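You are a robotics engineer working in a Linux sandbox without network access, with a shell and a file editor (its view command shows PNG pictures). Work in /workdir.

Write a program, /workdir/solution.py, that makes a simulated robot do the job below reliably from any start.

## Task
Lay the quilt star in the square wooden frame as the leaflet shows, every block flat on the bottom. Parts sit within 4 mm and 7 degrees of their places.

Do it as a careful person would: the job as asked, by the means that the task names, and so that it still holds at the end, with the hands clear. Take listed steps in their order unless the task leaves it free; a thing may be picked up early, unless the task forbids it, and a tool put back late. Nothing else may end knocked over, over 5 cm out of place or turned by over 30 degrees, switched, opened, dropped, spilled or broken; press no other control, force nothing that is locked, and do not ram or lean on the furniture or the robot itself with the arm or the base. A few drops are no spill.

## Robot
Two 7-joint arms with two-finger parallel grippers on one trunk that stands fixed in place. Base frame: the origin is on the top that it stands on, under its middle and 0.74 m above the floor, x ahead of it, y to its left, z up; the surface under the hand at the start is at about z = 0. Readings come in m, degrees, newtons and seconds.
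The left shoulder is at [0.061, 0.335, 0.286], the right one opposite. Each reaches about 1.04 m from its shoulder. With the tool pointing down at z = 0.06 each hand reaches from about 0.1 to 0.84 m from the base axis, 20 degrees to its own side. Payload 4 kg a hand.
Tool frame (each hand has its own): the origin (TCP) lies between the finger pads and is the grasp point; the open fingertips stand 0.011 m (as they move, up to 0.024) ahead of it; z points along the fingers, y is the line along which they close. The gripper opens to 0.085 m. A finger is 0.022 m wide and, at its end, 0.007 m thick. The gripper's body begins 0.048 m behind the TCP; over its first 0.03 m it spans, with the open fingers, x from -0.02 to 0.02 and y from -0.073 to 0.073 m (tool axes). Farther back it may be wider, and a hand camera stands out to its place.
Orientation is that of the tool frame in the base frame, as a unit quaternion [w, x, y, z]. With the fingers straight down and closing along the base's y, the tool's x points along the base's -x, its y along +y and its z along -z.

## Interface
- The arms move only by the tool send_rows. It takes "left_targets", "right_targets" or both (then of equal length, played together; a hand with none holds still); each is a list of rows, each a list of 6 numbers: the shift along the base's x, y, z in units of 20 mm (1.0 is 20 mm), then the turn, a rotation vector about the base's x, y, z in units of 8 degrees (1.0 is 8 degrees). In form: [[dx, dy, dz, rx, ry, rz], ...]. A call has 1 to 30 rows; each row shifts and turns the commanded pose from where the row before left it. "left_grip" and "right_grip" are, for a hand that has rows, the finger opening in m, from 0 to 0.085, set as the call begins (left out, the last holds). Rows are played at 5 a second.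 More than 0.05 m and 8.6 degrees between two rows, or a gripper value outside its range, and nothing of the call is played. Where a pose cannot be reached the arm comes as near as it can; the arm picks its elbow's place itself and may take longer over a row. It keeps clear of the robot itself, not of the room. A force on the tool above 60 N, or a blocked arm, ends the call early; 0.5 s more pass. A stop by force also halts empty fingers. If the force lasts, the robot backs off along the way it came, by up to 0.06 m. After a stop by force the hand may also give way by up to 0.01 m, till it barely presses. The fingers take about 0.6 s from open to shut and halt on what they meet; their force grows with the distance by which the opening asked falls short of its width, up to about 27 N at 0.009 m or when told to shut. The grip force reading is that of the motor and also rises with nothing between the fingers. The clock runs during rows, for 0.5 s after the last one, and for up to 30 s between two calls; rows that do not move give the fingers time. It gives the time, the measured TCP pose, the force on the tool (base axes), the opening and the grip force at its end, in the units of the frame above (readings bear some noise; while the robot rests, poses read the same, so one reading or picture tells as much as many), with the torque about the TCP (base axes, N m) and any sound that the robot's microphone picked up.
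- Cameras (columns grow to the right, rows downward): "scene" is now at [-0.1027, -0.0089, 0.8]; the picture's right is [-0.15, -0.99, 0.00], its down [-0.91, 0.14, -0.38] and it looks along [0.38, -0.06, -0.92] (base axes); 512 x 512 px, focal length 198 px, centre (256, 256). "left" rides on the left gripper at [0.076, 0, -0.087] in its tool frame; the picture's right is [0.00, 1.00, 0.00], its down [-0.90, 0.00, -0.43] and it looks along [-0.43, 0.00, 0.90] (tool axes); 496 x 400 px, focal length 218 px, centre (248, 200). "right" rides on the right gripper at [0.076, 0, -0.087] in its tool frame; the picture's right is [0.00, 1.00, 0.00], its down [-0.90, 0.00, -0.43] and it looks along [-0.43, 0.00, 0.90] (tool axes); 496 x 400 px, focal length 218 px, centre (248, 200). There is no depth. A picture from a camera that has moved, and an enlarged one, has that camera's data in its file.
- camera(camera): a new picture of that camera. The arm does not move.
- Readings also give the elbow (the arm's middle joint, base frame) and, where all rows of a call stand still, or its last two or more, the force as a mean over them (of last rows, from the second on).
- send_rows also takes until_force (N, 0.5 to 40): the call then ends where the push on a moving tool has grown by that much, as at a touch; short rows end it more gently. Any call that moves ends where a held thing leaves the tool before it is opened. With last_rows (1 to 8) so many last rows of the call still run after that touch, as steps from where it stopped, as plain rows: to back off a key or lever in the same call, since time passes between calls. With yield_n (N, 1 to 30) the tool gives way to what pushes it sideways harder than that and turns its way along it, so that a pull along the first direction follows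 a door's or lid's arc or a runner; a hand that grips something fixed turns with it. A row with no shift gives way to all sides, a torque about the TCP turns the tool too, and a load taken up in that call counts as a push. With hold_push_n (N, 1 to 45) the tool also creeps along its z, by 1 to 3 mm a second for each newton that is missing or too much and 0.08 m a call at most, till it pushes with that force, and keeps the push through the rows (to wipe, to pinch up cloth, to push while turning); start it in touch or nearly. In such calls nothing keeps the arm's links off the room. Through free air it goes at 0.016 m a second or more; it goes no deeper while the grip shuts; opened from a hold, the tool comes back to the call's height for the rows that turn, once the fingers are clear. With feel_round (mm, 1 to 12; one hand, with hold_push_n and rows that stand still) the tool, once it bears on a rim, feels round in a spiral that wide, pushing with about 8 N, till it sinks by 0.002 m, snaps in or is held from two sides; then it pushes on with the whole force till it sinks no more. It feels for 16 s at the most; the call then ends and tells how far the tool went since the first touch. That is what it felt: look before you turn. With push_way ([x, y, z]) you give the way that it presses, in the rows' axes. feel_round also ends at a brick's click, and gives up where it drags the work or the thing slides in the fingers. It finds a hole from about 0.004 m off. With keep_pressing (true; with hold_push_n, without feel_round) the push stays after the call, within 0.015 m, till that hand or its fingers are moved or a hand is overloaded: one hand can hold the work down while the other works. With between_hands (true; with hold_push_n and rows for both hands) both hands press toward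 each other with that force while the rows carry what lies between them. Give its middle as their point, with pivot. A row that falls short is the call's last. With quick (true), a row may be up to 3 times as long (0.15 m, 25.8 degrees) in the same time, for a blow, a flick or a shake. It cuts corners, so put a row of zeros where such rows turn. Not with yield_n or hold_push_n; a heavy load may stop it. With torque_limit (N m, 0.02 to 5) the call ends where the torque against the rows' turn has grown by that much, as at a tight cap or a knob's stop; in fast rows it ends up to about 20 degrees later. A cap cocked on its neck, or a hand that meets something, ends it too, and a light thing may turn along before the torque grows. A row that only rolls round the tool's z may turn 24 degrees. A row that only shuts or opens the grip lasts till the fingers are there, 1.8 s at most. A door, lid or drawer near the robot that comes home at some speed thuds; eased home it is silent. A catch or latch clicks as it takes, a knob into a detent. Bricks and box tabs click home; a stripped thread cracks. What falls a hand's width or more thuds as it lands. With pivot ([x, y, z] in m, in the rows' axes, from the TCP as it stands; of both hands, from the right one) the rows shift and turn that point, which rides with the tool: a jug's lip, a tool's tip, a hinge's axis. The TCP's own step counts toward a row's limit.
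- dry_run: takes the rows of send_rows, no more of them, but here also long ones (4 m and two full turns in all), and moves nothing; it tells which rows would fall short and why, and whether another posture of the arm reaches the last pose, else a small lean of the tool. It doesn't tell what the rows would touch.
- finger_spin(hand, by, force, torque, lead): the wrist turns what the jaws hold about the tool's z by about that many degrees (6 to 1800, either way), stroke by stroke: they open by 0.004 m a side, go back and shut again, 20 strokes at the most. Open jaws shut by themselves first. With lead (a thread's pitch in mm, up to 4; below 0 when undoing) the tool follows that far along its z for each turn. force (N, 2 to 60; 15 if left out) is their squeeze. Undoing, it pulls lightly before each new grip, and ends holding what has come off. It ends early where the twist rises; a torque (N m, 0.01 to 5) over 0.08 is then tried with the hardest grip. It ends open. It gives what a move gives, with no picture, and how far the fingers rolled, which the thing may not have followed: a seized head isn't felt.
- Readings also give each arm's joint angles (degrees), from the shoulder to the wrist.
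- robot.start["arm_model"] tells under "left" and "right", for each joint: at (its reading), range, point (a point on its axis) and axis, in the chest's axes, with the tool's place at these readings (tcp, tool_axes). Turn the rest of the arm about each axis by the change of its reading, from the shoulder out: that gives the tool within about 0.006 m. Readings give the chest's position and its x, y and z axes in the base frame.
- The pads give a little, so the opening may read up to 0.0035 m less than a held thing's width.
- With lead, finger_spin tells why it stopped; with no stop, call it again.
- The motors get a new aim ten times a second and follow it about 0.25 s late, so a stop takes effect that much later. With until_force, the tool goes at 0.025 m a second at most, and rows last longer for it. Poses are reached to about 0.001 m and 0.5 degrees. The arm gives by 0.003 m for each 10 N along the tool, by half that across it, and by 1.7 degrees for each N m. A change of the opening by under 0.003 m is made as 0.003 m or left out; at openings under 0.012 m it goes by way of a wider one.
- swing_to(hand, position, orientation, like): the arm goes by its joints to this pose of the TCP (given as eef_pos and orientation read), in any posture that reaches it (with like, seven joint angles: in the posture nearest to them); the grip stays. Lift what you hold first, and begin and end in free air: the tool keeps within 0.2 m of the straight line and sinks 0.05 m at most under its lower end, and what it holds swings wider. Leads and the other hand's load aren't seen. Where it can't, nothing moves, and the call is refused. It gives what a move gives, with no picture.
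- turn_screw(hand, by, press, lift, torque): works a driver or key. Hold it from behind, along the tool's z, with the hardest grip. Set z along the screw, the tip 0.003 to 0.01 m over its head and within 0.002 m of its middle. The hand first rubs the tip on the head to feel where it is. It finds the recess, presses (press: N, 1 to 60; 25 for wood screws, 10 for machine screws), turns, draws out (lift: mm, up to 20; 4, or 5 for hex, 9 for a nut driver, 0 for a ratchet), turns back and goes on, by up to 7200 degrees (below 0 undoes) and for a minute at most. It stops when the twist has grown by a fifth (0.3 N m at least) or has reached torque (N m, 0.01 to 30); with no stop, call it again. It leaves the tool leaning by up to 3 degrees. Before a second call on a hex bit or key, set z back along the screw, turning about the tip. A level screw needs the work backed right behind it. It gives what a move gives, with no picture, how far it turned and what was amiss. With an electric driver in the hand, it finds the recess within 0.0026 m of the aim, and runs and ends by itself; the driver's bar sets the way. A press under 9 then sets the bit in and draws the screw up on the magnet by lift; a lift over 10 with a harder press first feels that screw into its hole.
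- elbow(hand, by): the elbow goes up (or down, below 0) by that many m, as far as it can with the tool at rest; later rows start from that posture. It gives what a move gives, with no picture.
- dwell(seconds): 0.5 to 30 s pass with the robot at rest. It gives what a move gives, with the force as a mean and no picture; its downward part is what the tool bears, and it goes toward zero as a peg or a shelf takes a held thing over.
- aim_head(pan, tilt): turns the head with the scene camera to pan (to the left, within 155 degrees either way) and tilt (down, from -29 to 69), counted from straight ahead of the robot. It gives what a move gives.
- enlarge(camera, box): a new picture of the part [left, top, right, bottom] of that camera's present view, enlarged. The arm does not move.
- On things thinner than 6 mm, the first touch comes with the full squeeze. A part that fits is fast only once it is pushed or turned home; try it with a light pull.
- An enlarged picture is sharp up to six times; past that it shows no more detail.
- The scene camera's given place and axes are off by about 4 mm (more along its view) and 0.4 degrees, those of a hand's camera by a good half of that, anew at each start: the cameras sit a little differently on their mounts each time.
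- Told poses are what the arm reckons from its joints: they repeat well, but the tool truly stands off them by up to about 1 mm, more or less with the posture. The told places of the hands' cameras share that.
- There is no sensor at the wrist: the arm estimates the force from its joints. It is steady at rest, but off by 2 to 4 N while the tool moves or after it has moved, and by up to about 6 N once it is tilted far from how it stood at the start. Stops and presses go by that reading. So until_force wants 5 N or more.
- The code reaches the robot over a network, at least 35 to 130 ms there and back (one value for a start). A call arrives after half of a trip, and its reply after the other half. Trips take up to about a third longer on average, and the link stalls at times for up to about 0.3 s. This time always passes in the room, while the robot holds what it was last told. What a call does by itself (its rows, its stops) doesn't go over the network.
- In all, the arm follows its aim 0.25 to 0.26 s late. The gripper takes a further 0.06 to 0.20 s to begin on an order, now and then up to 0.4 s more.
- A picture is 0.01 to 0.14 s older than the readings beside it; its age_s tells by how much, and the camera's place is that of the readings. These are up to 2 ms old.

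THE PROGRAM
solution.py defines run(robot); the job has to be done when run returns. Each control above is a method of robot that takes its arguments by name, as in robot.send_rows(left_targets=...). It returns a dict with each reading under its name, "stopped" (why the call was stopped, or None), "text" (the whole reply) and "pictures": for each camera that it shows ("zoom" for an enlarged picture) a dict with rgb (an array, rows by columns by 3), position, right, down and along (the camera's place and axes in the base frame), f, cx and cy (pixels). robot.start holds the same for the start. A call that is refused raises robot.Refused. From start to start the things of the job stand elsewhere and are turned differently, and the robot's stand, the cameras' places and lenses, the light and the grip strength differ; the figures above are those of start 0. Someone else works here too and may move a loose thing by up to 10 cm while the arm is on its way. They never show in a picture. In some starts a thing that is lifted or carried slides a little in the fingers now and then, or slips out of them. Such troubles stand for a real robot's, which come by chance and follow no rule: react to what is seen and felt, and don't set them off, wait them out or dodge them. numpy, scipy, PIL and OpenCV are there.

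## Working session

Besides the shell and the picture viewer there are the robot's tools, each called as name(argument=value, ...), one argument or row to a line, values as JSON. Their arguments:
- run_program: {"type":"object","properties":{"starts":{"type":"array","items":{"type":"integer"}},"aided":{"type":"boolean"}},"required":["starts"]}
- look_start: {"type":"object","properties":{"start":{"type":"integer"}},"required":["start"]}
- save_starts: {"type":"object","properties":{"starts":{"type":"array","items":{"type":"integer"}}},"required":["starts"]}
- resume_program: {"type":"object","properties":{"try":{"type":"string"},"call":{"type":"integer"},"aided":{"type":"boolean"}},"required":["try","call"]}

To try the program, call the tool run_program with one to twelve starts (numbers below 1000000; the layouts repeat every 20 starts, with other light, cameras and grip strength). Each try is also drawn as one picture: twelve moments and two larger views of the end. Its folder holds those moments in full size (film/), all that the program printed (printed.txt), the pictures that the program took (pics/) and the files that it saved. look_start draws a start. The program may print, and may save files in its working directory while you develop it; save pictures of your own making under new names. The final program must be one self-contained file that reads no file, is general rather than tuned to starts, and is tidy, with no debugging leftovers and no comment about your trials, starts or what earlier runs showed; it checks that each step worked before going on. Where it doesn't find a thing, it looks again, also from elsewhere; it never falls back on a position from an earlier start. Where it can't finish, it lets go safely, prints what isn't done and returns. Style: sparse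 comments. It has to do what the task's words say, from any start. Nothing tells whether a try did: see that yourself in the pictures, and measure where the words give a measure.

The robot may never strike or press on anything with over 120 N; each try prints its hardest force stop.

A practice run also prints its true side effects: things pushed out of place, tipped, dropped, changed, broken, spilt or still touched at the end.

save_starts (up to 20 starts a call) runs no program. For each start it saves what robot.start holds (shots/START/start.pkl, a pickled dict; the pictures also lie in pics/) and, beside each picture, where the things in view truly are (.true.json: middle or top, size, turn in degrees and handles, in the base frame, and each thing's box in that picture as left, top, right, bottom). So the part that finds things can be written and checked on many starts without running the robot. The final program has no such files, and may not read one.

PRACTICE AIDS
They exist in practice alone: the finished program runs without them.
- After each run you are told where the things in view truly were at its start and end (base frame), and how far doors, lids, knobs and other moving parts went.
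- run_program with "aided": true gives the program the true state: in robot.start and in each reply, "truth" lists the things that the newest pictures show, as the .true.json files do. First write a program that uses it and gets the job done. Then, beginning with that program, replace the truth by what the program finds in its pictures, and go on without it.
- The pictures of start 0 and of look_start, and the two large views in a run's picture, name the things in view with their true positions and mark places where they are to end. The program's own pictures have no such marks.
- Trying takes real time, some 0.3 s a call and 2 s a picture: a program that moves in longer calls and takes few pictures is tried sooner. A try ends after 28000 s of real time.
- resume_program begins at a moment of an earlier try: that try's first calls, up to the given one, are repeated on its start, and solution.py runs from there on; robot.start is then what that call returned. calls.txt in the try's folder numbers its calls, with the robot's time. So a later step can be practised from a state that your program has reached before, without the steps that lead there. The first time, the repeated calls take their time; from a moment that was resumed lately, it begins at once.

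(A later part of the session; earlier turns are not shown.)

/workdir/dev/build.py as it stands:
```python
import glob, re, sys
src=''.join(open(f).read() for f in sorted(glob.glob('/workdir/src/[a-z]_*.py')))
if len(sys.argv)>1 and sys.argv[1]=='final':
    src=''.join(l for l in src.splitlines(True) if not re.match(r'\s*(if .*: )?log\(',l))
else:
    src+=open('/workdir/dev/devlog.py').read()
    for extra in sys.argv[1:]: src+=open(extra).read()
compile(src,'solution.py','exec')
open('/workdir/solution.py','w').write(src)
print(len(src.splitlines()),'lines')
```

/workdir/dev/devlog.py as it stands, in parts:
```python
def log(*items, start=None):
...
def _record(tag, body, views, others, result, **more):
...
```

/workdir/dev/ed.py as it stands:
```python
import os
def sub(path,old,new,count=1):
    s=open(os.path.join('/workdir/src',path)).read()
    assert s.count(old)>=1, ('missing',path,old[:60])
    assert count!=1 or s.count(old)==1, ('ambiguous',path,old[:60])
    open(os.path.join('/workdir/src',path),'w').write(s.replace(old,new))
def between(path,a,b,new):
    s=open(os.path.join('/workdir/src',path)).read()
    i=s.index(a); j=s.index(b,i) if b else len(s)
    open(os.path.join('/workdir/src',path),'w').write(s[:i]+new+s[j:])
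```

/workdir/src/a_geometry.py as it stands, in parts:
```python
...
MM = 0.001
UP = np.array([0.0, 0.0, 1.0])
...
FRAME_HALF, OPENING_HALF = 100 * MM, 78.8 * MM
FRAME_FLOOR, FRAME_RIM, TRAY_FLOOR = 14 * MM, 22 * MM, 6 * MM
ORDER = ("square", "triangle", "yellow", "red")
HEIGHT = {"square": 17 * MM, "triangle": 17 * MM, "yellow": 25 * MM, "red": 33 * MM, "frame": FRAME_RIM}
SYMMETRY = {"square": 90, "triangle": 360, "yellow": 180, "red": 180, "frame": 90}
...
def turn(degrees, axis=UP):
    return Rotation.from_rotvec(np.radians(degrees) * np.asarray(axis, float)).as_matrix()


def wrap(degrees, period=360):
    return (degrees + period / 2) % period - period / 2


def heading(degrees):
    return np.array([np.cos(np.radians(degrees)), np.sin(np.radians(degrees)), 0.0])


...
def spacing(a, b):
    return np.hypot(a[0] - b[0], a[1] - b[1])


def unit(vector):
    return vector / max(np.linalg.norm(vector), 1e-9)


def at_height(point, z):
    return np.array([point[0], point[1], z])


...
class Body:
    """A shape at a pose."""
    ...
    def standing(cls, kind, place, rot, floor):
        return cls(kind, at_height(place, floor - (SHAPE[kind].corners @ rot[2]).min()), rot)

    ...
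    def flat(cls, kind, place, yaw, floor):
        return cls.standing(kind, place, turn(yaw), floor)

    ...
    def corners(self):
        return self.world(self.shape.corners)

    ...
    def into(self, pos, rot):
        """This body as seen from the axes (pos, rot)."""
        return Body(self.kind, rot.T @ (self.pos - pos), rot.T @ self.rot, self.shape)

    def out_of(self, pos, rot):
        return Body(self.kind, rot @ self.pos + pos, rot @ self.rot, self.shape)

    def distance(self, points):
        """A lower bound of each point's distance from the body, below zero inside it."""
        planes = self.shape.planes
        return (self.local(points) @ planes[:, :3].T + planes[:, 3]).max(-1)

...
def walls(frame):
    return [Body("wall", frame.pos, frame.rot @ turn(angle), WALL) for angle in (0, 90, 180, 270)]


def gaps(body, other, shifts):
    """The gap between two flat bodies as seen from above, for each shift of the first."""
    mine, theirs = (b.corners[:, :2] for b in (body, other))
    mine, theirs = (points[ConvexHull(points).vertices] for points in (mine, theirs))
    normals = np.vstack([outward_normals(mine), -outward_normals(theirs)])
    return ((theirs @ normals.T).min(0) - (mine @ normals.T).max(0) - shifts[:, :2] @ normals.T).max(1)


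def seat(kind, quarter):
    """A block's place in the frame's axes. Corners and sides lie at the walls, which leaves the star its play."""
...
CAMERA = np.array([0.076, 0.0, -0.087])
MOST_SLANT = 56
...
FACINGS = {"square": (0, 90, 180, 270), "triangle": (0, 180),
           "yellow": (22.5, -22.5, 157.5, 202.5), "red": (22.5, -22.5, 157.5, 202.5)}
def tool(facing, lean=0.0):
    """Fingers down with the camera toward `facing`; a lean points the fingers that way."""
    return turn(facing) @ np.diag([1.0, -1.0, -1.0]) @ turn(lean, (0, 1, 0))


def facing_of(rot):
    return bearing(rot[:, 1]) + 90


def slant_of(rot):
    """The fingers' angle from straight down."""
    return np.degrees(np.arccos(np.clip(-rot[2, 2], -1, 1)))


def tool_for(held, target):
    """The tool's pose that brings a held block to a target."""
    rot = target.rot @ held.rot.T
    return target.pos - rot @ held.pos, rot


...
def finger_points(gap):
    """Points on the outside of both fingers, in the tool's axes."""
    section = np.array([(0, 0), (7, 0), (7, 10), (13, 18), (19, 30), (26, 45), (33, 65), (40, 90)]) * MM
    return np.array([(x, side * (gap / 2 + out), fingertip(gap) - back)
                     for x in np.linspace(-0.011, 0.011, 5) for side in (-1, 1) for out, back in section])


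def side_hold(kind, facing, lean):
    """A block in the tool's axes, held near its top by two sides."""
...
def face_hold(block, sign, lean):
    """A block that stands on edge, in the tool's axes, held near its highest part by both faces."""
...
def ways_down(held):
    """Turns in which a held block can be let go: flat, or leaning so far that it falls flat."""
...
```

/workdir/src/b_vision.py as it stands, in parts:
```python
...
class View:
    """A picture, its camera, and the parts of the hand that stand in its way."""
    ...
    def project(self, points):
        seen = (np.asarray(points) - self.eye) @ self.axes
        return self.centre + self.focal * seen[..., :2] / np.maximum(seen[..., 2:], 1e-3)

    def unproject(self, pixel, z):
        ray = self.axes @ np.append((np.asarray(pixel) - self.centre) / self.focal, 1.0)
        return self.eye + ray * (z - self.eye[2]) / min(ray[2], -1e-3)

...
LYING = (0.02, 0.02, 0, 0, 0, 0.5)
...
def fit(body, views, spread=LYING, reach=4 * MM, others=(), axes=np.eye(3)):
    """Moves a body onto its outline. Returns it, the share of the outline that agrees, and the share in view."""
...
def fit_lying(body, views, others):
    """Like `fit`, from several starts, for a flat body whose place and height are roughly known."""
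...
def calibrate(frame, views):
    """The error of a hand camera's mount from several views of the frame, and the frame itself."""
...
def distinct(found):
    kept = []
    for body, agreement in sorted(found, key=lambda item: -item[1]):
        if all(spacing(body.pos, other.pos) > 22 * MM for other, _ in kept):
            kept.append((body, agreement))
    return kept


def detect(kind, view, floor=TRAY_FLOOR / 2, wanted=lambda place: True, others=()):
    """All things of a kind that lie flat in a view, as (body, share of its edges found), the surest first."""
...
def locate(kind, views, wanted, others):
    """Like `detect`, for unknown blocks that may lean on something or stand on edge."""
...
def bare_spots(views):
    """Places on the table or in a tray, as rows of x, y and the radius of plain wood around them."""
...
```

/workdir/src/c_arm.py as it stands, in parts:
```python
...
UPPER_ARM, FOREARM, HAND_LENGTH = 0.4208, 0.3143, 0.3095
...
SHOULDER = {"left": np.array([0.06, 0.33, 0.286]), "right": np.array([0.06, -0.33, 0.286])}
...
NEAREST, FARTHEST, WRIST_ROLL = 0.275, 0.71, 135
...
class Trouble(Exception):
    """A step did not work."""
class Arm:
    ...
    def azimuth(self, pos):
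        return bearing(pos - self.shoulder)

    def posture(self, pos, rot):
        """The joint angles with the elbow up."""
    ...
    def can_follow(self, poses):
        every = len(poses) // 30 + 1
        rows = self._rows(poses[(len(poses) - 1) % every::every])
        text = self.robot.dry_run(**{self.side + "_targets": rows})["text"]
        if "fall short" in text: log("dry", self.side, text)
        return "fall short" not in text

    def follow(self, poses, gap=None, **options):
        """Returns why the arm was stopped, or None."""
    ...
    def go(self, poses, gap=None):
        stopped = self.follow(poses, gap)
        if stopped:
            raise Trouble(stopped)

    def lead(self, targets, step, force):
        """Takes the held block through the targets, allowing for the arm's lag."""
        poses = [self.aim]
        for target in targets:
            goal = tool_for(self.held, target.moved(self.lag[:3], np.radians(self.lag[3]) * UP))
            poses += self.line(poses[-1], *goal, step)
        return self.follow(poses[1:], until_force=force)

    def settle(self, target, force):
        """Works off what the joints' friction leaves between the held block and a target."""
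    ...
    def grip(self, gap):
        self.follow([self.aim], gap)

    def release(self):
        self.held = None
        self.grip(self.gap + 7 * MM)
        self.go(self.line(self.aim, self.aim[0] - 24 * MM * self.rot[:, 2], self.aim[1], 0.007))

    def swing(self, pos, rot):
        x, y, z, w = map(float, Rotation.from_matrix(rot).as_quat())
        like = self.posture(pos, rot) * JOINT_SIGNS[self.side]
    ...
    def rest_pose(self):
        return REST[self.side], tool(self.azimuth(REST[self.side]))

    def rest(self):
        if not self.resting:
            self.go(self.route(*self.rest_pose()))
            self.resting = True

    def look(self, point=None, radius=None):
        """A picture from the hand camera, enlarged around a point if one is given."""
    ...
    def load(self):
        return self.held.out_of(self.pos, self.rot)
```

Create /workdir/src/d_job.py:
```python


# ---------------------------------------------------------------- the job

CARRY_FOOT = 56 * MM
EMPTY = 5 * MM
LEANS = (0, 10, -10, 20, -20, 30, 38, 45)
BY_WAY_OF_A_REGRIP = 25.0
AS_TAKEN = (3 * MM, 0.5 * MM, 0.5 * MM, 0.003, 0.005, 0.01)
SLID = (0.01, 0.5 * MM, 0.01, 0.02, 0.3, 0.02)
NEARLY_KNOWN = (2 * MM, 2 * MM, 0, 0, 0, 0.05)

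Grasp = namedtuple("Grasp", "cost arm block held opening blocker")


def way_in(goal, obstacles):
    """(shift, height) pairs: at each level, the shift that is farthest from what begins there. Last, the seat."""
    steps = np.arange(-16, 17) * 0.25 * MM
    shifts = np.array([(x, y, 0) for x in steps for y in steps])
    sizes = np.linalg.norm(shifts, axis=1)
    near = [(round(body.top - goal.foot, 3), gaps(goal, body, shifts)) for body in obstacles]
    near = [(level, gap) for level, gap in near if gap.min() < 3 * MM]
    stages = []
    for level in sorted({level for level, _ in near}, reverse=True):
        room = np.min([gap + (1 * MM if top > level else 0) for top, gap in near if top >= level], axis=0)
        stages.append((shifts[np.argmax(np.minimum(room, 2.5 * MM) - 0.1 * sizes)], level + 2.5 * MM))
    return stages + [(np.zeros(3), 3 * MM)]


def clearance(pos, rot, gap, others):
    """How far the fingers keep from the table or the nearest of the others, and which that is."""
    points = finger_points(gap) @ rot.T + pos
    rooms = [(body.distance(points).min(), body) for body in others
             if body.kind == "wall" or spacing(body.pos, pos) < 0.08 + body.shape.radius]
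    return min(rooms + [(points[:, 2].min(), None)], key=lambda room: room[0])


def opening_for(held, pos, rot, others):
    """The opening that keeps best clear of a block and its neighbours, as (room, nearest neighbour, opening)."""
    best = (-np.inf, None, 0.0)
    for spare in (5 * MM, 3.5 * MM, 2 * MM):
        opening = np.ptp(held.corners[:, 1]) + 2 * spare
        room, nearest = clearance(pos, rot, opening, others)
        if min(room, spare) > best[0] + 0.3 * MM:
            best = (min(room, spare), nearest, opening)
    return best


class Quilt:
    def __init__(self, robot):
        self.robot = robot
        self.arms = [Arm(robot, side) for side in SHOULDER]
        self.frame = None
        self.laid = {}  # by (kind, quarter), in the frame's axes
        self.loose = []
        self.lost = []  # where they were last known to be
        self.vacant = []  # finds that a closer look did not bear out
        self.failures = []
        self.spots = np.zeros((0, 3))
        self.surveyed = False
        self.shaken = False  # something fell since the last inspection
        self.head_view = None
        self.head_shift = np.zeros(3)

    # What is where

    def in_place(self):
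        return [body.out_of(self.frame.pos, self.frame.rot) for body in self.laid.values()]

    def bodies(self, without=None):
        return [body for body in self.loose if body is not without] + self.in_place() + walls(self.frame)

    def open_quarters(self, kind):
        return [quarter for quarter in range(4) if (kind, quarter) not in self.laid]

    def over_frame(self, point, margin=0.0):
        return np.abs(self.frame.local(point)[:2]).max() < FRAME_HALF + margin

    def set_frame(self, frame):
        turns = 0 if self.frame is None else round(wrap(self.frame.yaw - frame.yaw) / 90)
        self.frame = Body("frame", frame.pos, turn(frame.yaw + 90 * turns))

    def file(self, block):
        """Counts a block as laid if it lies flat on a free seat, else as loose."""
        local = block.into(self.frame.pos, self.frame.rot)
        for quarter in self.open_quarters(block.kind):
            place = seat(block.kind, quarter)
            if (spacing(local.pos, place.pos) < 3 * MM and abs(local.pos[2] - place.pos[2]) < 2.5 * MM
                    and abs(wrap(local.yaw - place.yaw, SYMMETRY[block.kind])) < 5 and block.tilt < 3):
                self.laid[block.kind, quarter] = local
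                log("   seen", (block.kind, quarter), (local.pos - place.pos)[:2] @ turn(90 * quarter)[:2, :2] * 1e3, round(wrap(local.yaw - place.yaw, SYMMETRY[block.kind]), 1))
                return
        log("  loose", block.kind, block.pos * 1e3, round(block.yaw), "tilt", round(block.tilt), "foot", round(block.foot * 1e3, 1))
        self.loose.append(block)

    def lose(self, block):
        self.loose.remove(block)
        self.lost.append(block)

    def loosen(self, block):
        """Counts a block as loose even if it lies on its seat."""
        for key, other in zip(list(self.laid), self.in_place()):
            if np.allclose(other.pos, block.pos):
                del self.laid[key]
                self.loose.append(block)

    def note(self, found):
        """Adds the surest finds that are not known yet, up to four of a kind in all."""
        for body, sureness in distinct(found):
            known = [other for other in self.loose + self.lost + self.in_place() if other.kind == body.kind]
            doubted = [other for other in self.vacant if other.kind == body.kind]
            if len(known) < 4 and sureness > 0.7 and all(
                    spacing(body.pos, other.pos) > 22 * MM for other in known + doubted):
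                unclear = not body.examined and (body.tilt > 1 or self.over_frame(body.pos, 15 * MM))
                (self.lost if unclear else self.loose).append(body)
                log("   noted", body.kind, body.pos * 1e3, round(body.yaw, 1), round(sureness, 2))

    def survey(self):
        """Finds the frame and the loose blocks with the head camera; what it cannot see is remembered."""
        for arm in sorted(self.arms, key=lambda arm: arm.resting):
            arm.rest()
        if self.head_view is None:
            self.robot.aim_head(pan=0, tilt=62)
            self.head_view = View(self.robot.camera(camera="scene")["pictures"]["scene"])
        views = []
        for y in (0.3, -0.03, -0.36):
            box = self.head_view.box(np.array([0.3, y, 0]), 0.27)
            views.append(View(self.robot.enlarge(camera="scene", box=box)["pictures"]["zoom"]))
            views[-1].eye += self.head_shift
        frames = distinct([item for view in views for item in detect("frame", view, 0.0, others=self.in_place())])
        log("survey frames", [(b.pos * 1e3, round(b.yaw, 1), round(q, 2)) for b, q in frames])
        if not frames and self.frame is None:
            raise Trouble("the frame was not found")
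        if frames and (not self.surveyed or spacing(frames[0][0].pos, self.frame.pos) > 6 * MM):
            self.set_frame(Body.flat("frame", frames[0][0].pos, frames[0][0].yaw, 0.0))
        before, self.loose = self.loose, []
        for kind in ORDER:
            self.note([(body, 2.0 if body.examined else 0.71) for body in before if body.kind == kind]
                      + [item for view in views for item in detect(kind, view)])
        self.spots = bare_spots(views)
        self.surveyed = True
        return views

    def search(self, kind):
        """Looks with the hand cameras at what the head cannot see, then for a block that does not lie flat."""
        def turned_up():
            return any(body.kind == kind for body in self.loose + self.lost)

        views = self.survey()
        viewpoints = ((0.35, 0.40, 100), (0.34, 0.36, -90), (0.25, 0.1, -110), (0.42, 0.25, 0))
        arms = self.arms if kind in ("square", "yellow") else self.arms[::-1]
        for arm, (x, y, facing) in itertools.product(arms, viewpoints):
            if turned_up():
                return
            self.make_way(arm)
            side = np.sign(arm.shoulder[1])
            route = arm.route(np.array([x, side * y, 0.19]), tool(side * facing, 15))
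            if arm.can_follow(route):
                arm.go(route, 0.085)
                views.append(arm.look())
                self.note(detect(kind, views[-1], others=self.bodies()))
        if not turned_up():
            self.note([item for view in views
                       for item in locate(kind, [view], lambda place: 0 < place[0] < 0.52, self.bodies())])
        if not turned_up():
            self.vacant = []
            raise Trouble(f"a {kind} block was not found")

    def frame_lost(self):
        self.surveyed = False
        return Trouble("the frame is not where it was")

    def measure_frame(self, view, also=()):
        level = Body.flat("frame", self.frame.pos, self.frame.yaw, 0.0)
        rim, agreement, _ = fit(Body("rim", level.pos, level.rot, level.shape), [view],
                                (0.004, 0.004, 0.001, 0, 0, 0.03), 5 * MM, self.in_place() + self.loose + list(also))
        log("  frame", (rim.pos - level.pos) * 1e3, round(wrap(rim.yaw - level.yaw), 2), round(agreement, 2), round(_, 2))
        if agreement < 0.5:
            raise self.frame_lost()
        self.set_frame(rim)

    def overlook(self, arm, place, angle, height, radius):
        """A view from over a place, or from as near as the arm gets, with the hand at an angle to the arm."""
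        for ahead in (0, 0.04, 0.08, 0.12):
            pos = at_height(place, height) + ahead * heading(0)
            facing = arm.azimuth(pos) + angle
            pos -= 0.025 * heading(facing)
            span = spacing(pos, arm.shoulder)
            pos += (np.clip(span, NEAREST, 0.67) - span) * heading(arm.azimuth(pos))
            if np.isfinite(arm.strain(pos, tool(facing))):
                arm.go(arm.route(pos, tool(facing)), 0.085 if arm.gap < 0.03 else None)
                break
        return arm.look(place, radius)

    def make_way(self, arm):
        """Rests the other arm, and sees to it that this one's camera is calibrated."""
        for other in self.arms:
            if other is not arm:
                other.rest()
        if arm.camera_error is not None:
            return
        views = [self.overlook(arm, self.frame.pos, angle * np.sign(arm.shoulder[1]), height, 0.15)
                 for angle, height in ((90, 0.2), (0, 0.16), (-90, 0.2))]
        arm.camera_error, frame = calibrate(Body.flat("frame", self.frame.pos, self.frame.yaw, 0.0), views)
        if arm.camera_error is None:
            raise self.frame_lost()
        shift = frame.pos - self.frame.pos
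        log("calibrated", arm.side, arm.camera_error * 1e3, shift * 1e3)
        if not self.head_shift.any() and np.linalg.norm(shift) < 12 * MM:
            self.head_shift = shift
            self.spots[:, :2] += shift[:2]
            for body in self.loose:
                body.pos += shift
        self.set_frame(frame)

    def inspect(self, arm):
        """Measures the frame and all that has been laid in it."""
        angle = np.clip(wrap(facing_of(arm.rot) - arm.azimuth(self.frame.pos)), -100, 100)
        view = self.overlook(arm, self.frame.pos, angle, 0.16, 0.135)
        self.measure_frame(view)
        self.shaken = False
        for key in list(self.laid):
            before = self.laid.pop(key).out_of(self.frame.pos, self.frame.rot)
            body, agreement, in_view = fit(before, [view], NEARLY_KNOWN, 3 * MM, self.bodies())
            if agreement < 0.7: log("  weak", key, round(agreement, 2), round(in_view, 2))
            if in_view < 0.2:
                self.file(before)
            elif agreement > 0.6:
                self.file(body)
            else:
                self.lost.append(before)

    def on_a_floor(self, body, views, others):
        """The block as lying flat on the table, in a tray or in the frame, or None if it does not."""
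        floors = (FRAME_FLOOR,) if self.over_frame(body.pos) else (0.0, TRAY_FLOOR)
        floor = min(floors, key=lambda z: abs(z + HEIGHT[body.kind] / 2 - body.pos[2]))
        level = floor + HEIGHT[body.kind] / 2
        if body.tilt > 4 or abs(level - body.pos[2]) > 3 * MM:
            return None
        place = views[0].unproject(views[0].project(body.pos), level)
        return fit(Body.flat(body.kind, place, body.yaw, floor), views, LYING, 2 * MM, others)[0]

    def relocate(self):
        """Looks from three sides for a block that fell, was moved or was not made out."""
        block = self.lost[-1]
        arm = min(self.arms, key=lambda arm: abs(spacing(block.pos, arm.shoulder) - 0.45) + 0.15 * arm.resting)
        self.make_way(arm)
        views = [self.overlook(arm, block.pos, angle, 0.15, 0.13) for angle in (-75, 0, 75)]
        self.lost.pop()
        for other in [body for body in self.loose if spacing(body.pos, block.pos) < 0.09 and not body.examined]:
            body, agreement, _ = fit_lying(other, views, self.bodies(without=other))
            log("  neighbour", other.kind, (body.pos - other.pos) * 1e3, round(agreement, 2))
            if agreement > 0.6:
                other.pos, other.rot = body.pos, body.rot
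            else:
                self.lose(other)
        others = self.bodies()
        body, sureness, in_view = fit_lying(block, views, others)
        if sureness < 0.75 or in_view < 0.4 or body.tilt > 1 or any(
                np.linalg.norm(body.pos - other.pos) < 14 * MM for other in others if other.kind == body.kind):
            found = locate(block.kind, views, lambda place: spacing(place, block.pos) < 0.13, others)
            body, sureness = found[0] if found else (None, 0.0)
        log("relocate", block.kind, block.pos * 1e3, round(sureness, 2))
        if sureness > 0.5:
            body = self.on_a_floor(body, views, others) or body
            body.examined = True
            self.file(body)
        else:
            self.vacant.append(block)
        if self.shaken and self.over_frame(block.pos, 0.06):
            self.inspect(arm)

    # Choosing

    def strain(self, arm, pos, rot):
        """The arm's own strain, plus what has failed here before and nearness to the leaflet behind the things."""
        camera = pos + rot @ CAMERA
        cost = arm.strain(pos, rot) if camera[2] > 0.07 and slant_of(rot) < MOST_SLANT + 1 else np.inf
        if np.isfinite(cost):
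            cost += sum(15 for a, p, r in self.failures
                        if a is arm and spacing(p, pos) < 15 * MM and np.trace(r.T @ rot) > 2.98)
            cost += max(0, camera[0] - 0.535, (pos - HAND_LENGTH * rot[:, 2])[0] - 0.5) * 60 + slant_of(rot) / 10
        return cost

    def grasps(self, block, holds):
        others = self.bodies(without=block)
        found = []
        for held in holds:
            pos, rot = tool_for(held, block)
            costs = [(self.strain(arm, pos, rot) + 0.7 * arm.resting, arm) for arm in self.arms]
            costs = [(cost, arm) for cost, arm in costs if np.isfinite(cost)]
            if costs:
                room, nearest, opening = opening_for(held, pos, rot, others)
                tight = max(0, 3.5 - room / MM) * 0.5 + min(3, max(0, 1.0 - room / MM)) * 12
                blocker = nearest if room < 0 and nearest is not None and nearest.kind in ORDER else None
                found += [Grasp(cost + tight, arm, block, held, opening, blocker) for cost, arm in costs]
        return sorted(found, key=lambda grasp: grasp.cost)

    def best_turn(self, arm, held, quarter):
        """The easiest of the block's equal turns on its seat, as (cost, goal in the frame's axes)."""
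        place = seat(held.kind, quarter)
        goals = [place.moved(0, np.radians(angle) * UP) for angle in range(0, 360, SYMMETRY[held.kind])]
        costs = [self.strain(arm, *tool_for(held, goal.out_of(self.frame.pos, self.frame.rot))) for goal in goals]
        return min(costs), goals[int(np.argmin(costs))]

    def direct_ways(self, block, quarters):
        """For each quarter, the cheapest (cost, grasp) that takes the block there in one go."""
        grasps = self.grasps(block, [side_hold(block.kind, facing, 0) for facing in FACINGS[block.kind]])
        ways = []
        for quarter in quarters:
            options = [(grasp.cost + self.best_turn(grasp.arm, grasp.held, quarter)[0], grasp)
                       for grasp in grasps if grasp.blocker is None]
            ways.append(min([(BY_WAY_OF_A_REGRIP, None)] + options, key=lambda way: way[0]))
        return ways

    def choose(self, kind):
        """The next block, its grasp and its quarter; no grasp if it has to be set aside first."""
        quarters = self.open_quarters(kind)
        blocks = [body for body in self.loose if body.kind == kind]
        strays = [body for body in self.loose if self.over_frame(body.pos, 15 * MM)
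                  or body.kind == kind and (body.tilt > 4 or body.foot > FRAME_FLOOR)]
        if strays:
            blocks = [max(strays, key=lambda body: body.top)]
            if blocks[0].kind != kind:
                return blocks[0], None, None
        ways = [self.direct_ways(block, quarters) for block in blocks]
        costs = np.array([[cost for cost, _ in row] for row in ways])
        if strays:
            costs += [30 * spacing(seat(kind, quarter).pos, self.frame.local(blocks[0].pos)) for quarter in quarters]
        row, column = min(zip(*linear_sum_assignment(costs)), key=lambda pair: costs[pair])
        log("choose", kind, blocks[row].pos * 1e3, round(blocks[row].yaw), quarters[column], costs.round(1).tolist())
        return blocks[row], ways[row][column][1], quarters[column]

    # Taking

    def find_again(self, arm, block):
        """Measures a block from just above it; None if it does not lie as was thought."""
        views = [arm.look(block.pos, 0.07)]
        others = self.bodies(without=block)
        if block.examined:
            body, agreement, in_view = fit(block, views, NEARLY_KNOWN, 3 * MM, others)
            log("  check", (body.pos - block.pos) * 1e3, round(wrap(body.yaw - block.yaw), 1), round(agreement, 2), round(in_view, 2))
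            return block if in_view < 0.3 else body if agreement > 0.5 else None
        body, agreement, in_view = fit_lying(block, views, others)
        log("  look", (body.pos - block.pos) * 1e3, round(wrap(body.yaw - block.yaw), 1), "foot", round(body.foot * 1e3, 1), round(agreement, 2), round(in_view, 2))
        clear = agreement > 0.92 and in_view > 0.8 and block.kind != "triangle"
        if agreement > 0.5 and not (clear and self.on_a_floor(body, views, others)) and self.step_aside(arm):
            views.append(arm.look(body.pos, 0.06))
            body, agreement, in_view = fit_lying(body, views, others)
            log("  second look foot", round(body.foot * 1e3, 1), round(agreement, 2))
        return self.on_a_floor(body, views, others) if agreement > 0.8 and in_view > 0.5 else None

    def step_aside(self, arm):
        """Shifts the hand for a view from another direction."""
        for angle in (180, 135, -135, 90, -90):
            pos = arm.aim[0] + 0.06 * heading(facing_of(arm.rot) + angle) + 0.02 * UP
            line = arm.line(arm.aim, pos, arm.aim[1], 0.02)
            if np.isfinite(arm.strain(pos, arm.aim[1])) and arm.can_follow(line):
                arm.go(line)
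                return True
        return False

    def failure(self, arm, pos, rot, why):
        self.failures.append((arm, pos, rot))
        log("FAIL", arm.side, pos * 1e3, round(facing_of(rot)), why)
        return Trouble(why)

    def take(self, grasp):
        """Returns whether the block is in the hand; if not, the choice has to be made anew."""
        arm, block = grasp.arm, grasp.block
        self.make_way(arm)
        pos, rot = tool_for(grasp.held, block)
        away = unit(UP - rot[2, 1] * rot[:, 1])

        def backed_off(room):
            reach = (block.corners @ away).max() - ((finger_points(grasp.opening) @ rot.T + pos) @ away).min()
            return pos + (reach + room) * away, rot

        log("take", arm.side, pos * 1e3, round(facing_of(rot)), "slant", round(slant_of(rot)), "cost", round(grasp.cost, 1), "open", grasp.opening)
        route = arm.route(*backed_off(28 * MM))
        if not arm.can_follow(route + arm.line(route[-1], pos, rot)):
            raise self.failure(arm, pos, rot, "a block is out of reach")
        arm.go(route, grasp.opening)
        found = self.find_again(arm, block)
        if found is None:
            self.lose(block)
            return False
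        moved = spacing(found.pos, block.pos) > 15 * MM or abs(wrap(found.yaw - block.yaw)) > 8
        block.pos, block.rot = found.pos, found.rot
        if moved:
            return False
        pos, rot = tool_for(grasp.held, block)
        _, _, opening = opening_for(grasp.held, pos, rot, self.bodies(without=block))
        over = backed_off(8 * MM)
        across = arm.line(arm.aim, *backed_off(28 * MM), 0.02)
        arm.go(across + arm.line(across[-1], *over, 0.008), opening)
        stopped = arm.follow(arm.line(over, pos + 0.8 * (over[0] - arm.pos), rot, 0.004), until_force=8)
        if stopped and (arm.pos - pos) @ away > 2 * MM:
            self.lose(block)
            raise self.failure(arm, pos, rot, "the fingers met something")
        arm.grip(0.0)
        if abs(arm.gap - np.ptp(grasp.held.corners[:, 1])) > 2.5 * MM:
            self.lose(block)
            raise self.failure(arm, pos, rot, "the grip missed")
        arm.held = Body(block.kind, block.into(arm.pos, arm.rot).pos * (1, 0, 1), grasp.held.rot)
        self.loose.remove(block)
        return True

    # Carrying and laying

    def carry_route(self, arm, target):
        height = max(arm.aim[0][2] - arm.held.out_of(*arm.aim).foot, tool_for(arm.held, target)[0][2] - target.foot)
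        foot = max([CARRY_FOOT] + [body.top + 9 * MM for body in self.loose])
        return arm.route(*tool_for(arm.held, target), height + foot, 0.03)

    def measure_held(self, arm):
        """Finds how the block sits between the fingers; returns whether it was made out."""
        before = arm.load
        view = arm.look(before.pos, 0.048)
        others = self.bodies()
        body, agreement, _ = fit(before, [view], AS_TAKEN, 3 * MM, others, arm.rot)
        log("  held", arm.rot.T @ (body.pos - before.pos) * 1e3, arm.rot.T @ Rotation.from_matrix(body.rot @ before.rot.T).as_rotvec(degrees=True), round(agreement, 2))
        if agreement < 0.88:
            starts = [before.moved(shift * MM * arm.rot[:, 0], pitch * arm.rot[:, 1])
                      for shift in (0, -6, 6) for pitch in (0, -0.3, 0.3)]
            slid, better, _ = max((fit(start, [view], SLID, 7 * MM, others, arm.rot) for start in starts),
                                  key=lambda result: result[1])
            log("  SLID?", arm.rot.T @ (slid.pos - before.pos) * 1e3, arm.rot.T @ Rotation.from_matrix(slid.rot @ before.rot.T).as_rotvec(degrees=True), round(better, 2))
            if better > agreement + 0.1:
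                body, agreement = slid, better
        if agreement > 0.6:
            arm.held = body.into(arm.pos, arm.rot)
        return agreement > 0.6

    def lay(self, arm, quarter):
        kind = arm.held.kind
        _, goal = self.best_turn(arm, arm.held, quarter)
        clear = max([body.top for body in self.laid.values()] + [FRAME_RIM / 2]) - goal.foot + 8 * MM
        stages = way_in(goal, list(self.laid.values()) + walls(Body("frame", np.zeros(3), np.eye(3))))
        log("lay", kind, quarter, [((s[:2] @ turn(90 * quarter)[:2, :2] * 1e3).round(2).tolist(), round(h * 1e3)) for s, h in stages])

        def at(shift=0.0, height=0.0):
            return goal.moved(shift + height * UP).out_of(self.frame.pos, self.frame.rot)

        route = self.carry_route(arm, at(stages[0][0], clear))
        if not arm.can_follow(route):
            raise self.failure(arm, *route[-1], "a seat is out of reach")
        arm.go(route)
        for attempt in range(4):
            if not self.measure_held(arm):
                raise Trouble("the block in the hand was not made out")
            self.measure_frame(arm.look(), [arm.load])
            pos, rot = tool_for(arm.held, at())
            if slant_of(rot) > 20 or clearance(pos, rot, arm.gap + 7 * MM, self.bodies())[0] < -0.5 * MM:
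                raise Trouble("the block sits too badly in the fingers")
            nudge = 0.8 * MM * heading(goal.yaw + 90 + 180 * attempt) * (attempt > 1)
            force = 7 + 2 * attempt
            arm.lag = np.zeros(4)
            previous, stopped = stages[0][0], arm.lead([at(stages[0][0], clear)], 0.005, force)
            for shift, height in stages:
                shift = shift + nudge * (height > 3 * MM)
                stopped = (stopped or arm.lead([at(previous, height), at(shift, height)], 0.003, force)
                           or arm.settle(at(shift, height), force))
                previous = shift
            if not stopped:
                arm.lead([at(previous, -2.5 * MM)], 0.0013, force)
            local = arm.load.into(self.frame.pos, self.frame.rot)
            log("  down", (local.pos - goal.pos) @ turn(90 * quarter) * 1e3, round(wrap(local.yaw - goal.yaw), 2), bool(stopped))
            if arm.gap < EMPTY:
                raise Trouble("the block slipped out")
            if local.pos[2] - goal.pos[2] < 2 * MM:
                self.laid[kind, quarter] = Body(kind, at_height(local.pos, goal.pos[2]), turn(local.yaw))
                arm.release()
                self.inspect(arm)
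                return
            arm.go(arm.line(arm.aim, at_height(arm.aim[0], route[-1][0][2]), arm.aim[1], 0.006))
        for body in self.in_place():
            if gaps(at(), body, np.zeros((1, 3)))[0] < -1 * MM:
                self.loosen(body)
        raise self.failure(arm, *route[-1], "a block does not go in")

    def places_aside(self, arm):
        """Poses on bare wood for the held block, the handiest first."""
        block, others = arm.load, self.bodies()
        kind, radius = block.kind, block.shape.radius
        from_frame = radius + (0 if self.surveyed else 0.1)
        spots = []
        for x, y, bare in self.spots:
            place = np.array([x, y, 0.015])
            room = min([bare - radius] + [body.distance(place) - radius - 8 * MM for body in others])
            if room > -6 * MM and not self.over_frame(place, from_frame) and 0.2 < spacing(place, arm.shoulder) < 0.68:
                spots.append((max(0, 8 * MM - room) * 500 + 3 * spacing(place, block.pos), place))
        spots = sorted(spots, key=lambda spot: spot[0])[:240:2]
        options = []
        for (cost, place), rot, yaw in itertools.product(spots, ways_down(arm.held), range(0, 360, 30)):
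            target = Body.standing(kind, place, turn(block.yaw + yaw) @ rot, TRAY_FLOOR)
            pose = tool_for(arm.held, target)
            cost += self.strain(arm, *pose)
            if np.isfinite(cost):
                options.append((cost, target, pose))
        options.sort(key=lambda option: option[0])
        quarters = self.open_quarters(kind)
        rated = []
        for cost, target, pose in options[:20] + options[20::len(options) // 60 + 1]:
            if clearance(*pose, arm.gap + 7 * MM, others)[0] > 3 * MM:
                ways = self.direct_ways(Body.flat(kind, target.pos, target.yaw, TRAY_FLOOR), quarters)
                rated.append((cost + min(way[0] for way in ways), target))
        log("  places", len(spots), len(options), len(rated), min([r[0] for r in rated] + [99]))
        return [target for _, target in sorted(rated, key=lambda option: option[0])]

    def put_down(self, arm, depth):
        arm.follow(arm.line(arm.aim, arm.aim[0] - depth * UP, arm.aim[1], 0.003), until_force=6)
        block = arm.load
        if block.tilt > 10:
            self.lost.append(block)
        else:
            self.loose.append(Body.flat(block.kind, block.pos, block.yaw, np.clip(block.foot, 0, TRAY_FLOOR)))
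        arm.release()

    def set_aside(self, arm):
        """Puts the held block down where it is easy to take again."""
        for target in self.places_aside(arm)[:20]:
            route = self.carry_route(arm, target.moved(14 * MM * UP))
            if arm.can_follow(route):
                log("aside", target.pos * 1e3, round(target.yaw), "tilt", round(target.tilt))
                arm.go(route)
                self.put_down(arm, 26 * MM)
                return
        raise Trouble("there is no free spot")

    def regrip(self, block):
        """Sets a block aside with any hold that there is room for, or first the block that is in the way."""
        self.survey()
        block = min(self.loose, key=lambda body: np.linalg.norm(body.pos - block.pos), default=None)
        if block is None or self.lost:
            return
        for _ in range(3):
            holds = [side_hold(block.kind, facing, lean) for facing in FACINGS[block.kind] for lean in LEANS]
            if block.tilt > 35:
                holds += [face_hold(block, sign, lean) for sign in (1, -1) for lean in (0, 15, -15, 30)]
            grasps = self.grasps(block, holds)
            if not grasps:
                raise Trouble(f"a {block.kind} block is out of reach")
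            if grasps[0].blocker is None:
                break
            block = grasps[0].blocker
            log("blocked by", block.kind, block.pos * 1e3)
            self.loosen(block)
        if self.take(grasps[0]):
            self.set_aside(grasps[0].arm)

    # The whole

    def unfold(self):
        """Brings both arms low and into the elbow-up posture."""
        for arm in self.arms:
            inward = max(0, arm.pos[0] - 0.38) * heading(arm.azimuth(arm.pos))
            arm.go(arm.line(arm.aim, at_height(arm.pos - inward, min(arm.pos[2], 0.21)), arm.rot))
        for arm in self.arms[::-1] + self.arms:
            if not arm.resting:
                arm.resting = arm.swing(*arm.rest_pose())

    def free_hands(self):
        for arm in self.arms:
            if arm.held is not None:
                arm.grip(0.0)
                if arm.gap > EMPTY:
                    self.measure_held(arm)
                    self.set_aside(arm)
                else:
                    self.lost.append(Body.flat(arm.held.kind, arm.load.pos, arm.load.yaw, TRAY_FLOOR))
                    self.shaken, arm.held = True, None
            elif arm.gap < 0.06 and arm.pos[2] < 0.055:
                arm.release()

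    def step(self):
        self.free_hands()
        kind = next(kind for kind in ORDER if self.open_quarters(kind))
        if not self.surveyed:
            self.survey()
        elif self.lost:
            self.relocate()
        elif not any(body.kind == kind for body in self.loose):
            self.search(kind)
        else:
            block, grasp, quarter = self.choose(kind)
            if grasp is None:
                self.regrip(block)
            elif self.take(grasp):
                self.lay(grasp.arm, quarter)

    def work(self):
        self.unfold()
        most, idle = 0, 0
        while len(self.laid) < 16 and idle < 20:
            try:
                self.step()
            except (Trouble, self.robot.Refused) as trouble:
                log("TROUBLE", trouble)
                print(f"Going on after a setback: {trouble}.")
            most, idle = max(most, len(self.laid)), 0 if len(self.laid) > most else idle + 1

    def finish(self):
        for arm in self.arms:
            try:
                if arm.held is not None:
                    self.put_down(arm, arm.load.foot + 5 * MM)
                arm.rest()
            except (Trouble, self.robot.Refused) as trouble:
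                print(f"The {arm.side} arm did not get clear: {trouble}.")
        missing = [f"{len(self.open_quarters(kind))} {kind}" for kind in ORDER if self.open_quarters(kind)]
        print(f"Not done; blocks not in their places: {', '.join(missing)}." if missing else "The star is laid.")


def run(robot):
    log(start=robot)
    quilt = Quilt(robot)
    try:
        quilt.work()
    finally:
        quilt.finish()
```

```text
Existing file was successfully overwritten at /workdir/src/d_job.py
```

```bash
cd /workdir && python3 - <<'EOF'
import sys; sys.path.insert(0,'/workdir/dev')
from ed import *
sub('c_arm.py','''    def release(self):
        self.held = None
        self.grip(self.gap + 7 * MM)
        self.go(''','''    def release(self):
        self.held = None
        self.grip(self.gap + 7 * MM)
        self.back_off()

    def back_off(self):
        self.go(''')
D='d_job.py'
sub(D,'''            self.lose(block)
            raise self.failure(arm, pos, rot, "the fingers met''','''            self.lose(block)
            arm.back_off()
            raise self.failure(arm, pos, rot, "the fingers met''')
sub(D,'''            self.lose(block)
            raise self.failure(arm, pos, rot, "the grip missed''','''            self.lose(block)
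            arm.release()
            raise self.failure(arm, pos, rot, "the grip missed''')
sub(D,'''            elif arm.gap < 0.06 and arm.pos[2] < 0.055:
                arm.release()
''','')
EOF
cat >> dev/devlog.py <<'EOF'


_locate = locate


def locate(kind, views, wanted, others):
    import time
    t0 = time.process_time()
    result = _locate(kind, views, wanted, others)
    caller = _sys._getframe(1).f_locals
    block = caller.get("block")
    log("   locate", kind, round(time.process_time() - t0, 1), "s", [(b.pos * 1e3, round(b.tilt), round(q, 2)) for b, q in result[:3]])
    if block is not None:
        _record("locate", block, views, others, result[0] if result else (block, 0))
    return result
EOF
cat > dev/drops.py <<'EOF'


_go, _rng = Arm.go, [None, 0]


def go(self, poses, gap=None):
    if _rng[0] is None:
        _rng[0] = np.random.default_rng(int(self.robot.start["pictures"]["scene"]["rgb"].sum()))
    rng = _rng[0]
    caller = _sys._getframe(1).f_code.co_name
    if self.held is None or caller != "lay" or len(poses) < 8 or rng.random() > 0.42:
        return _go(self, poses, gap)
    top = max(p[2] for p, _ in poses)
    level = [k for k, (p, _) in enumerate(poses) if p[2] > top - 1e-3]
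    k = int(rng.choice(level))
    k = min(k, len(poses) - 2)
    _go(self, poses[:k + 1])
    rest = poses[k + 1:k + 4]
    if rng.random() < 0.35:
        tilt = self.aim[1] @ turn(rng.choice([-1, 1]) * 35, (1, 0, 0))
        if np.isfinite(self.strain(self.aim[0], tilt)):
            _go(self, self.line(self.aim, self.aim[0] + 0.005 * UP, tilt))
            rest = [self.aim] * 2
    self.follow(rest, self.gap + 0.025)
    log("DROP", self.held.kind, self.pos * 1e3)
    _go(self, self.line(self.aim, self.aim[0] + 0.02 * UP, tool(facing_of(self.rot))))
    raise Trouble("test drop")


Arm.go = go
EOF
python3 dev/build.py dev/drops.py && python3 -c "
import sys; sys.path.insert(0,'/workdir/dev')
from lib import *
for k in ORDER:
    h=side_hold(k,FACINGS[k][0],0); print(k,h.pos*1e3,np.ptp(h.corners[:,1]),[round(Body(k,(0,0,0),r).tilt) for r in ways_down(h)])
    b=Body.standing(k,(0.3,0),turn(90,heading(FACINGS[k][0]+135*(k in('yellow','red')))),0.006)
    h=face_hold(b,1,0); p,r=tool_for(h,b); print('  ',b.top,p,slant_of(r),np.ptp(h.corners[:,1]),[(round(Body(k,(0,0,0),r).tilt),round(slant_of(tool_for(h,Body(k,(0,0,0),r))[1])),round(1e3*clearance(*tool_for(h,Body.standing(k,(0,0),r,0.006)),HEIGHT[k]+.007,[])[0],1)) for r in ways_down(h)])
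"
```

```text
1599 lines
square [ 0.          0.         23.85496183] 0.045 [0]
   0.051 [3.00000000e-01 8.38191305e-18 6.62487805e-02] 0.0 0.017 [(34, 56, np.float64(17.1)), (34, 56, np.float64(17.1))]
triangle [ 0.          0.         25.62966102] 0.03182 [0]
   0.03782 [3.00000000e-01 6.91863910e-18 5.30687805e-02] 0.0 0.017 [(34, 56, np.float64(9.8)), (34, 56, np.float64(9.8))]
yellow [ 0.          0.         30.12372881] 0.031834288895667494 [0]
   0.03783428889566751 [0.27982082 0.00835849 0.05286734] 0.0 0.025000000000000005 [(34, 56, np.float64(9.9)), (34, 56, np.float64(9.9))]
red [ 0.          0.         34.12372881] 0.031834288895667494 [0]
   0.03783428889566751 [0.27982082 0.00835849 0.05233811] 0.0 0.033 [(34, 56, np.float64(10.2)), (34, 56, np.float64(10.2))]
```

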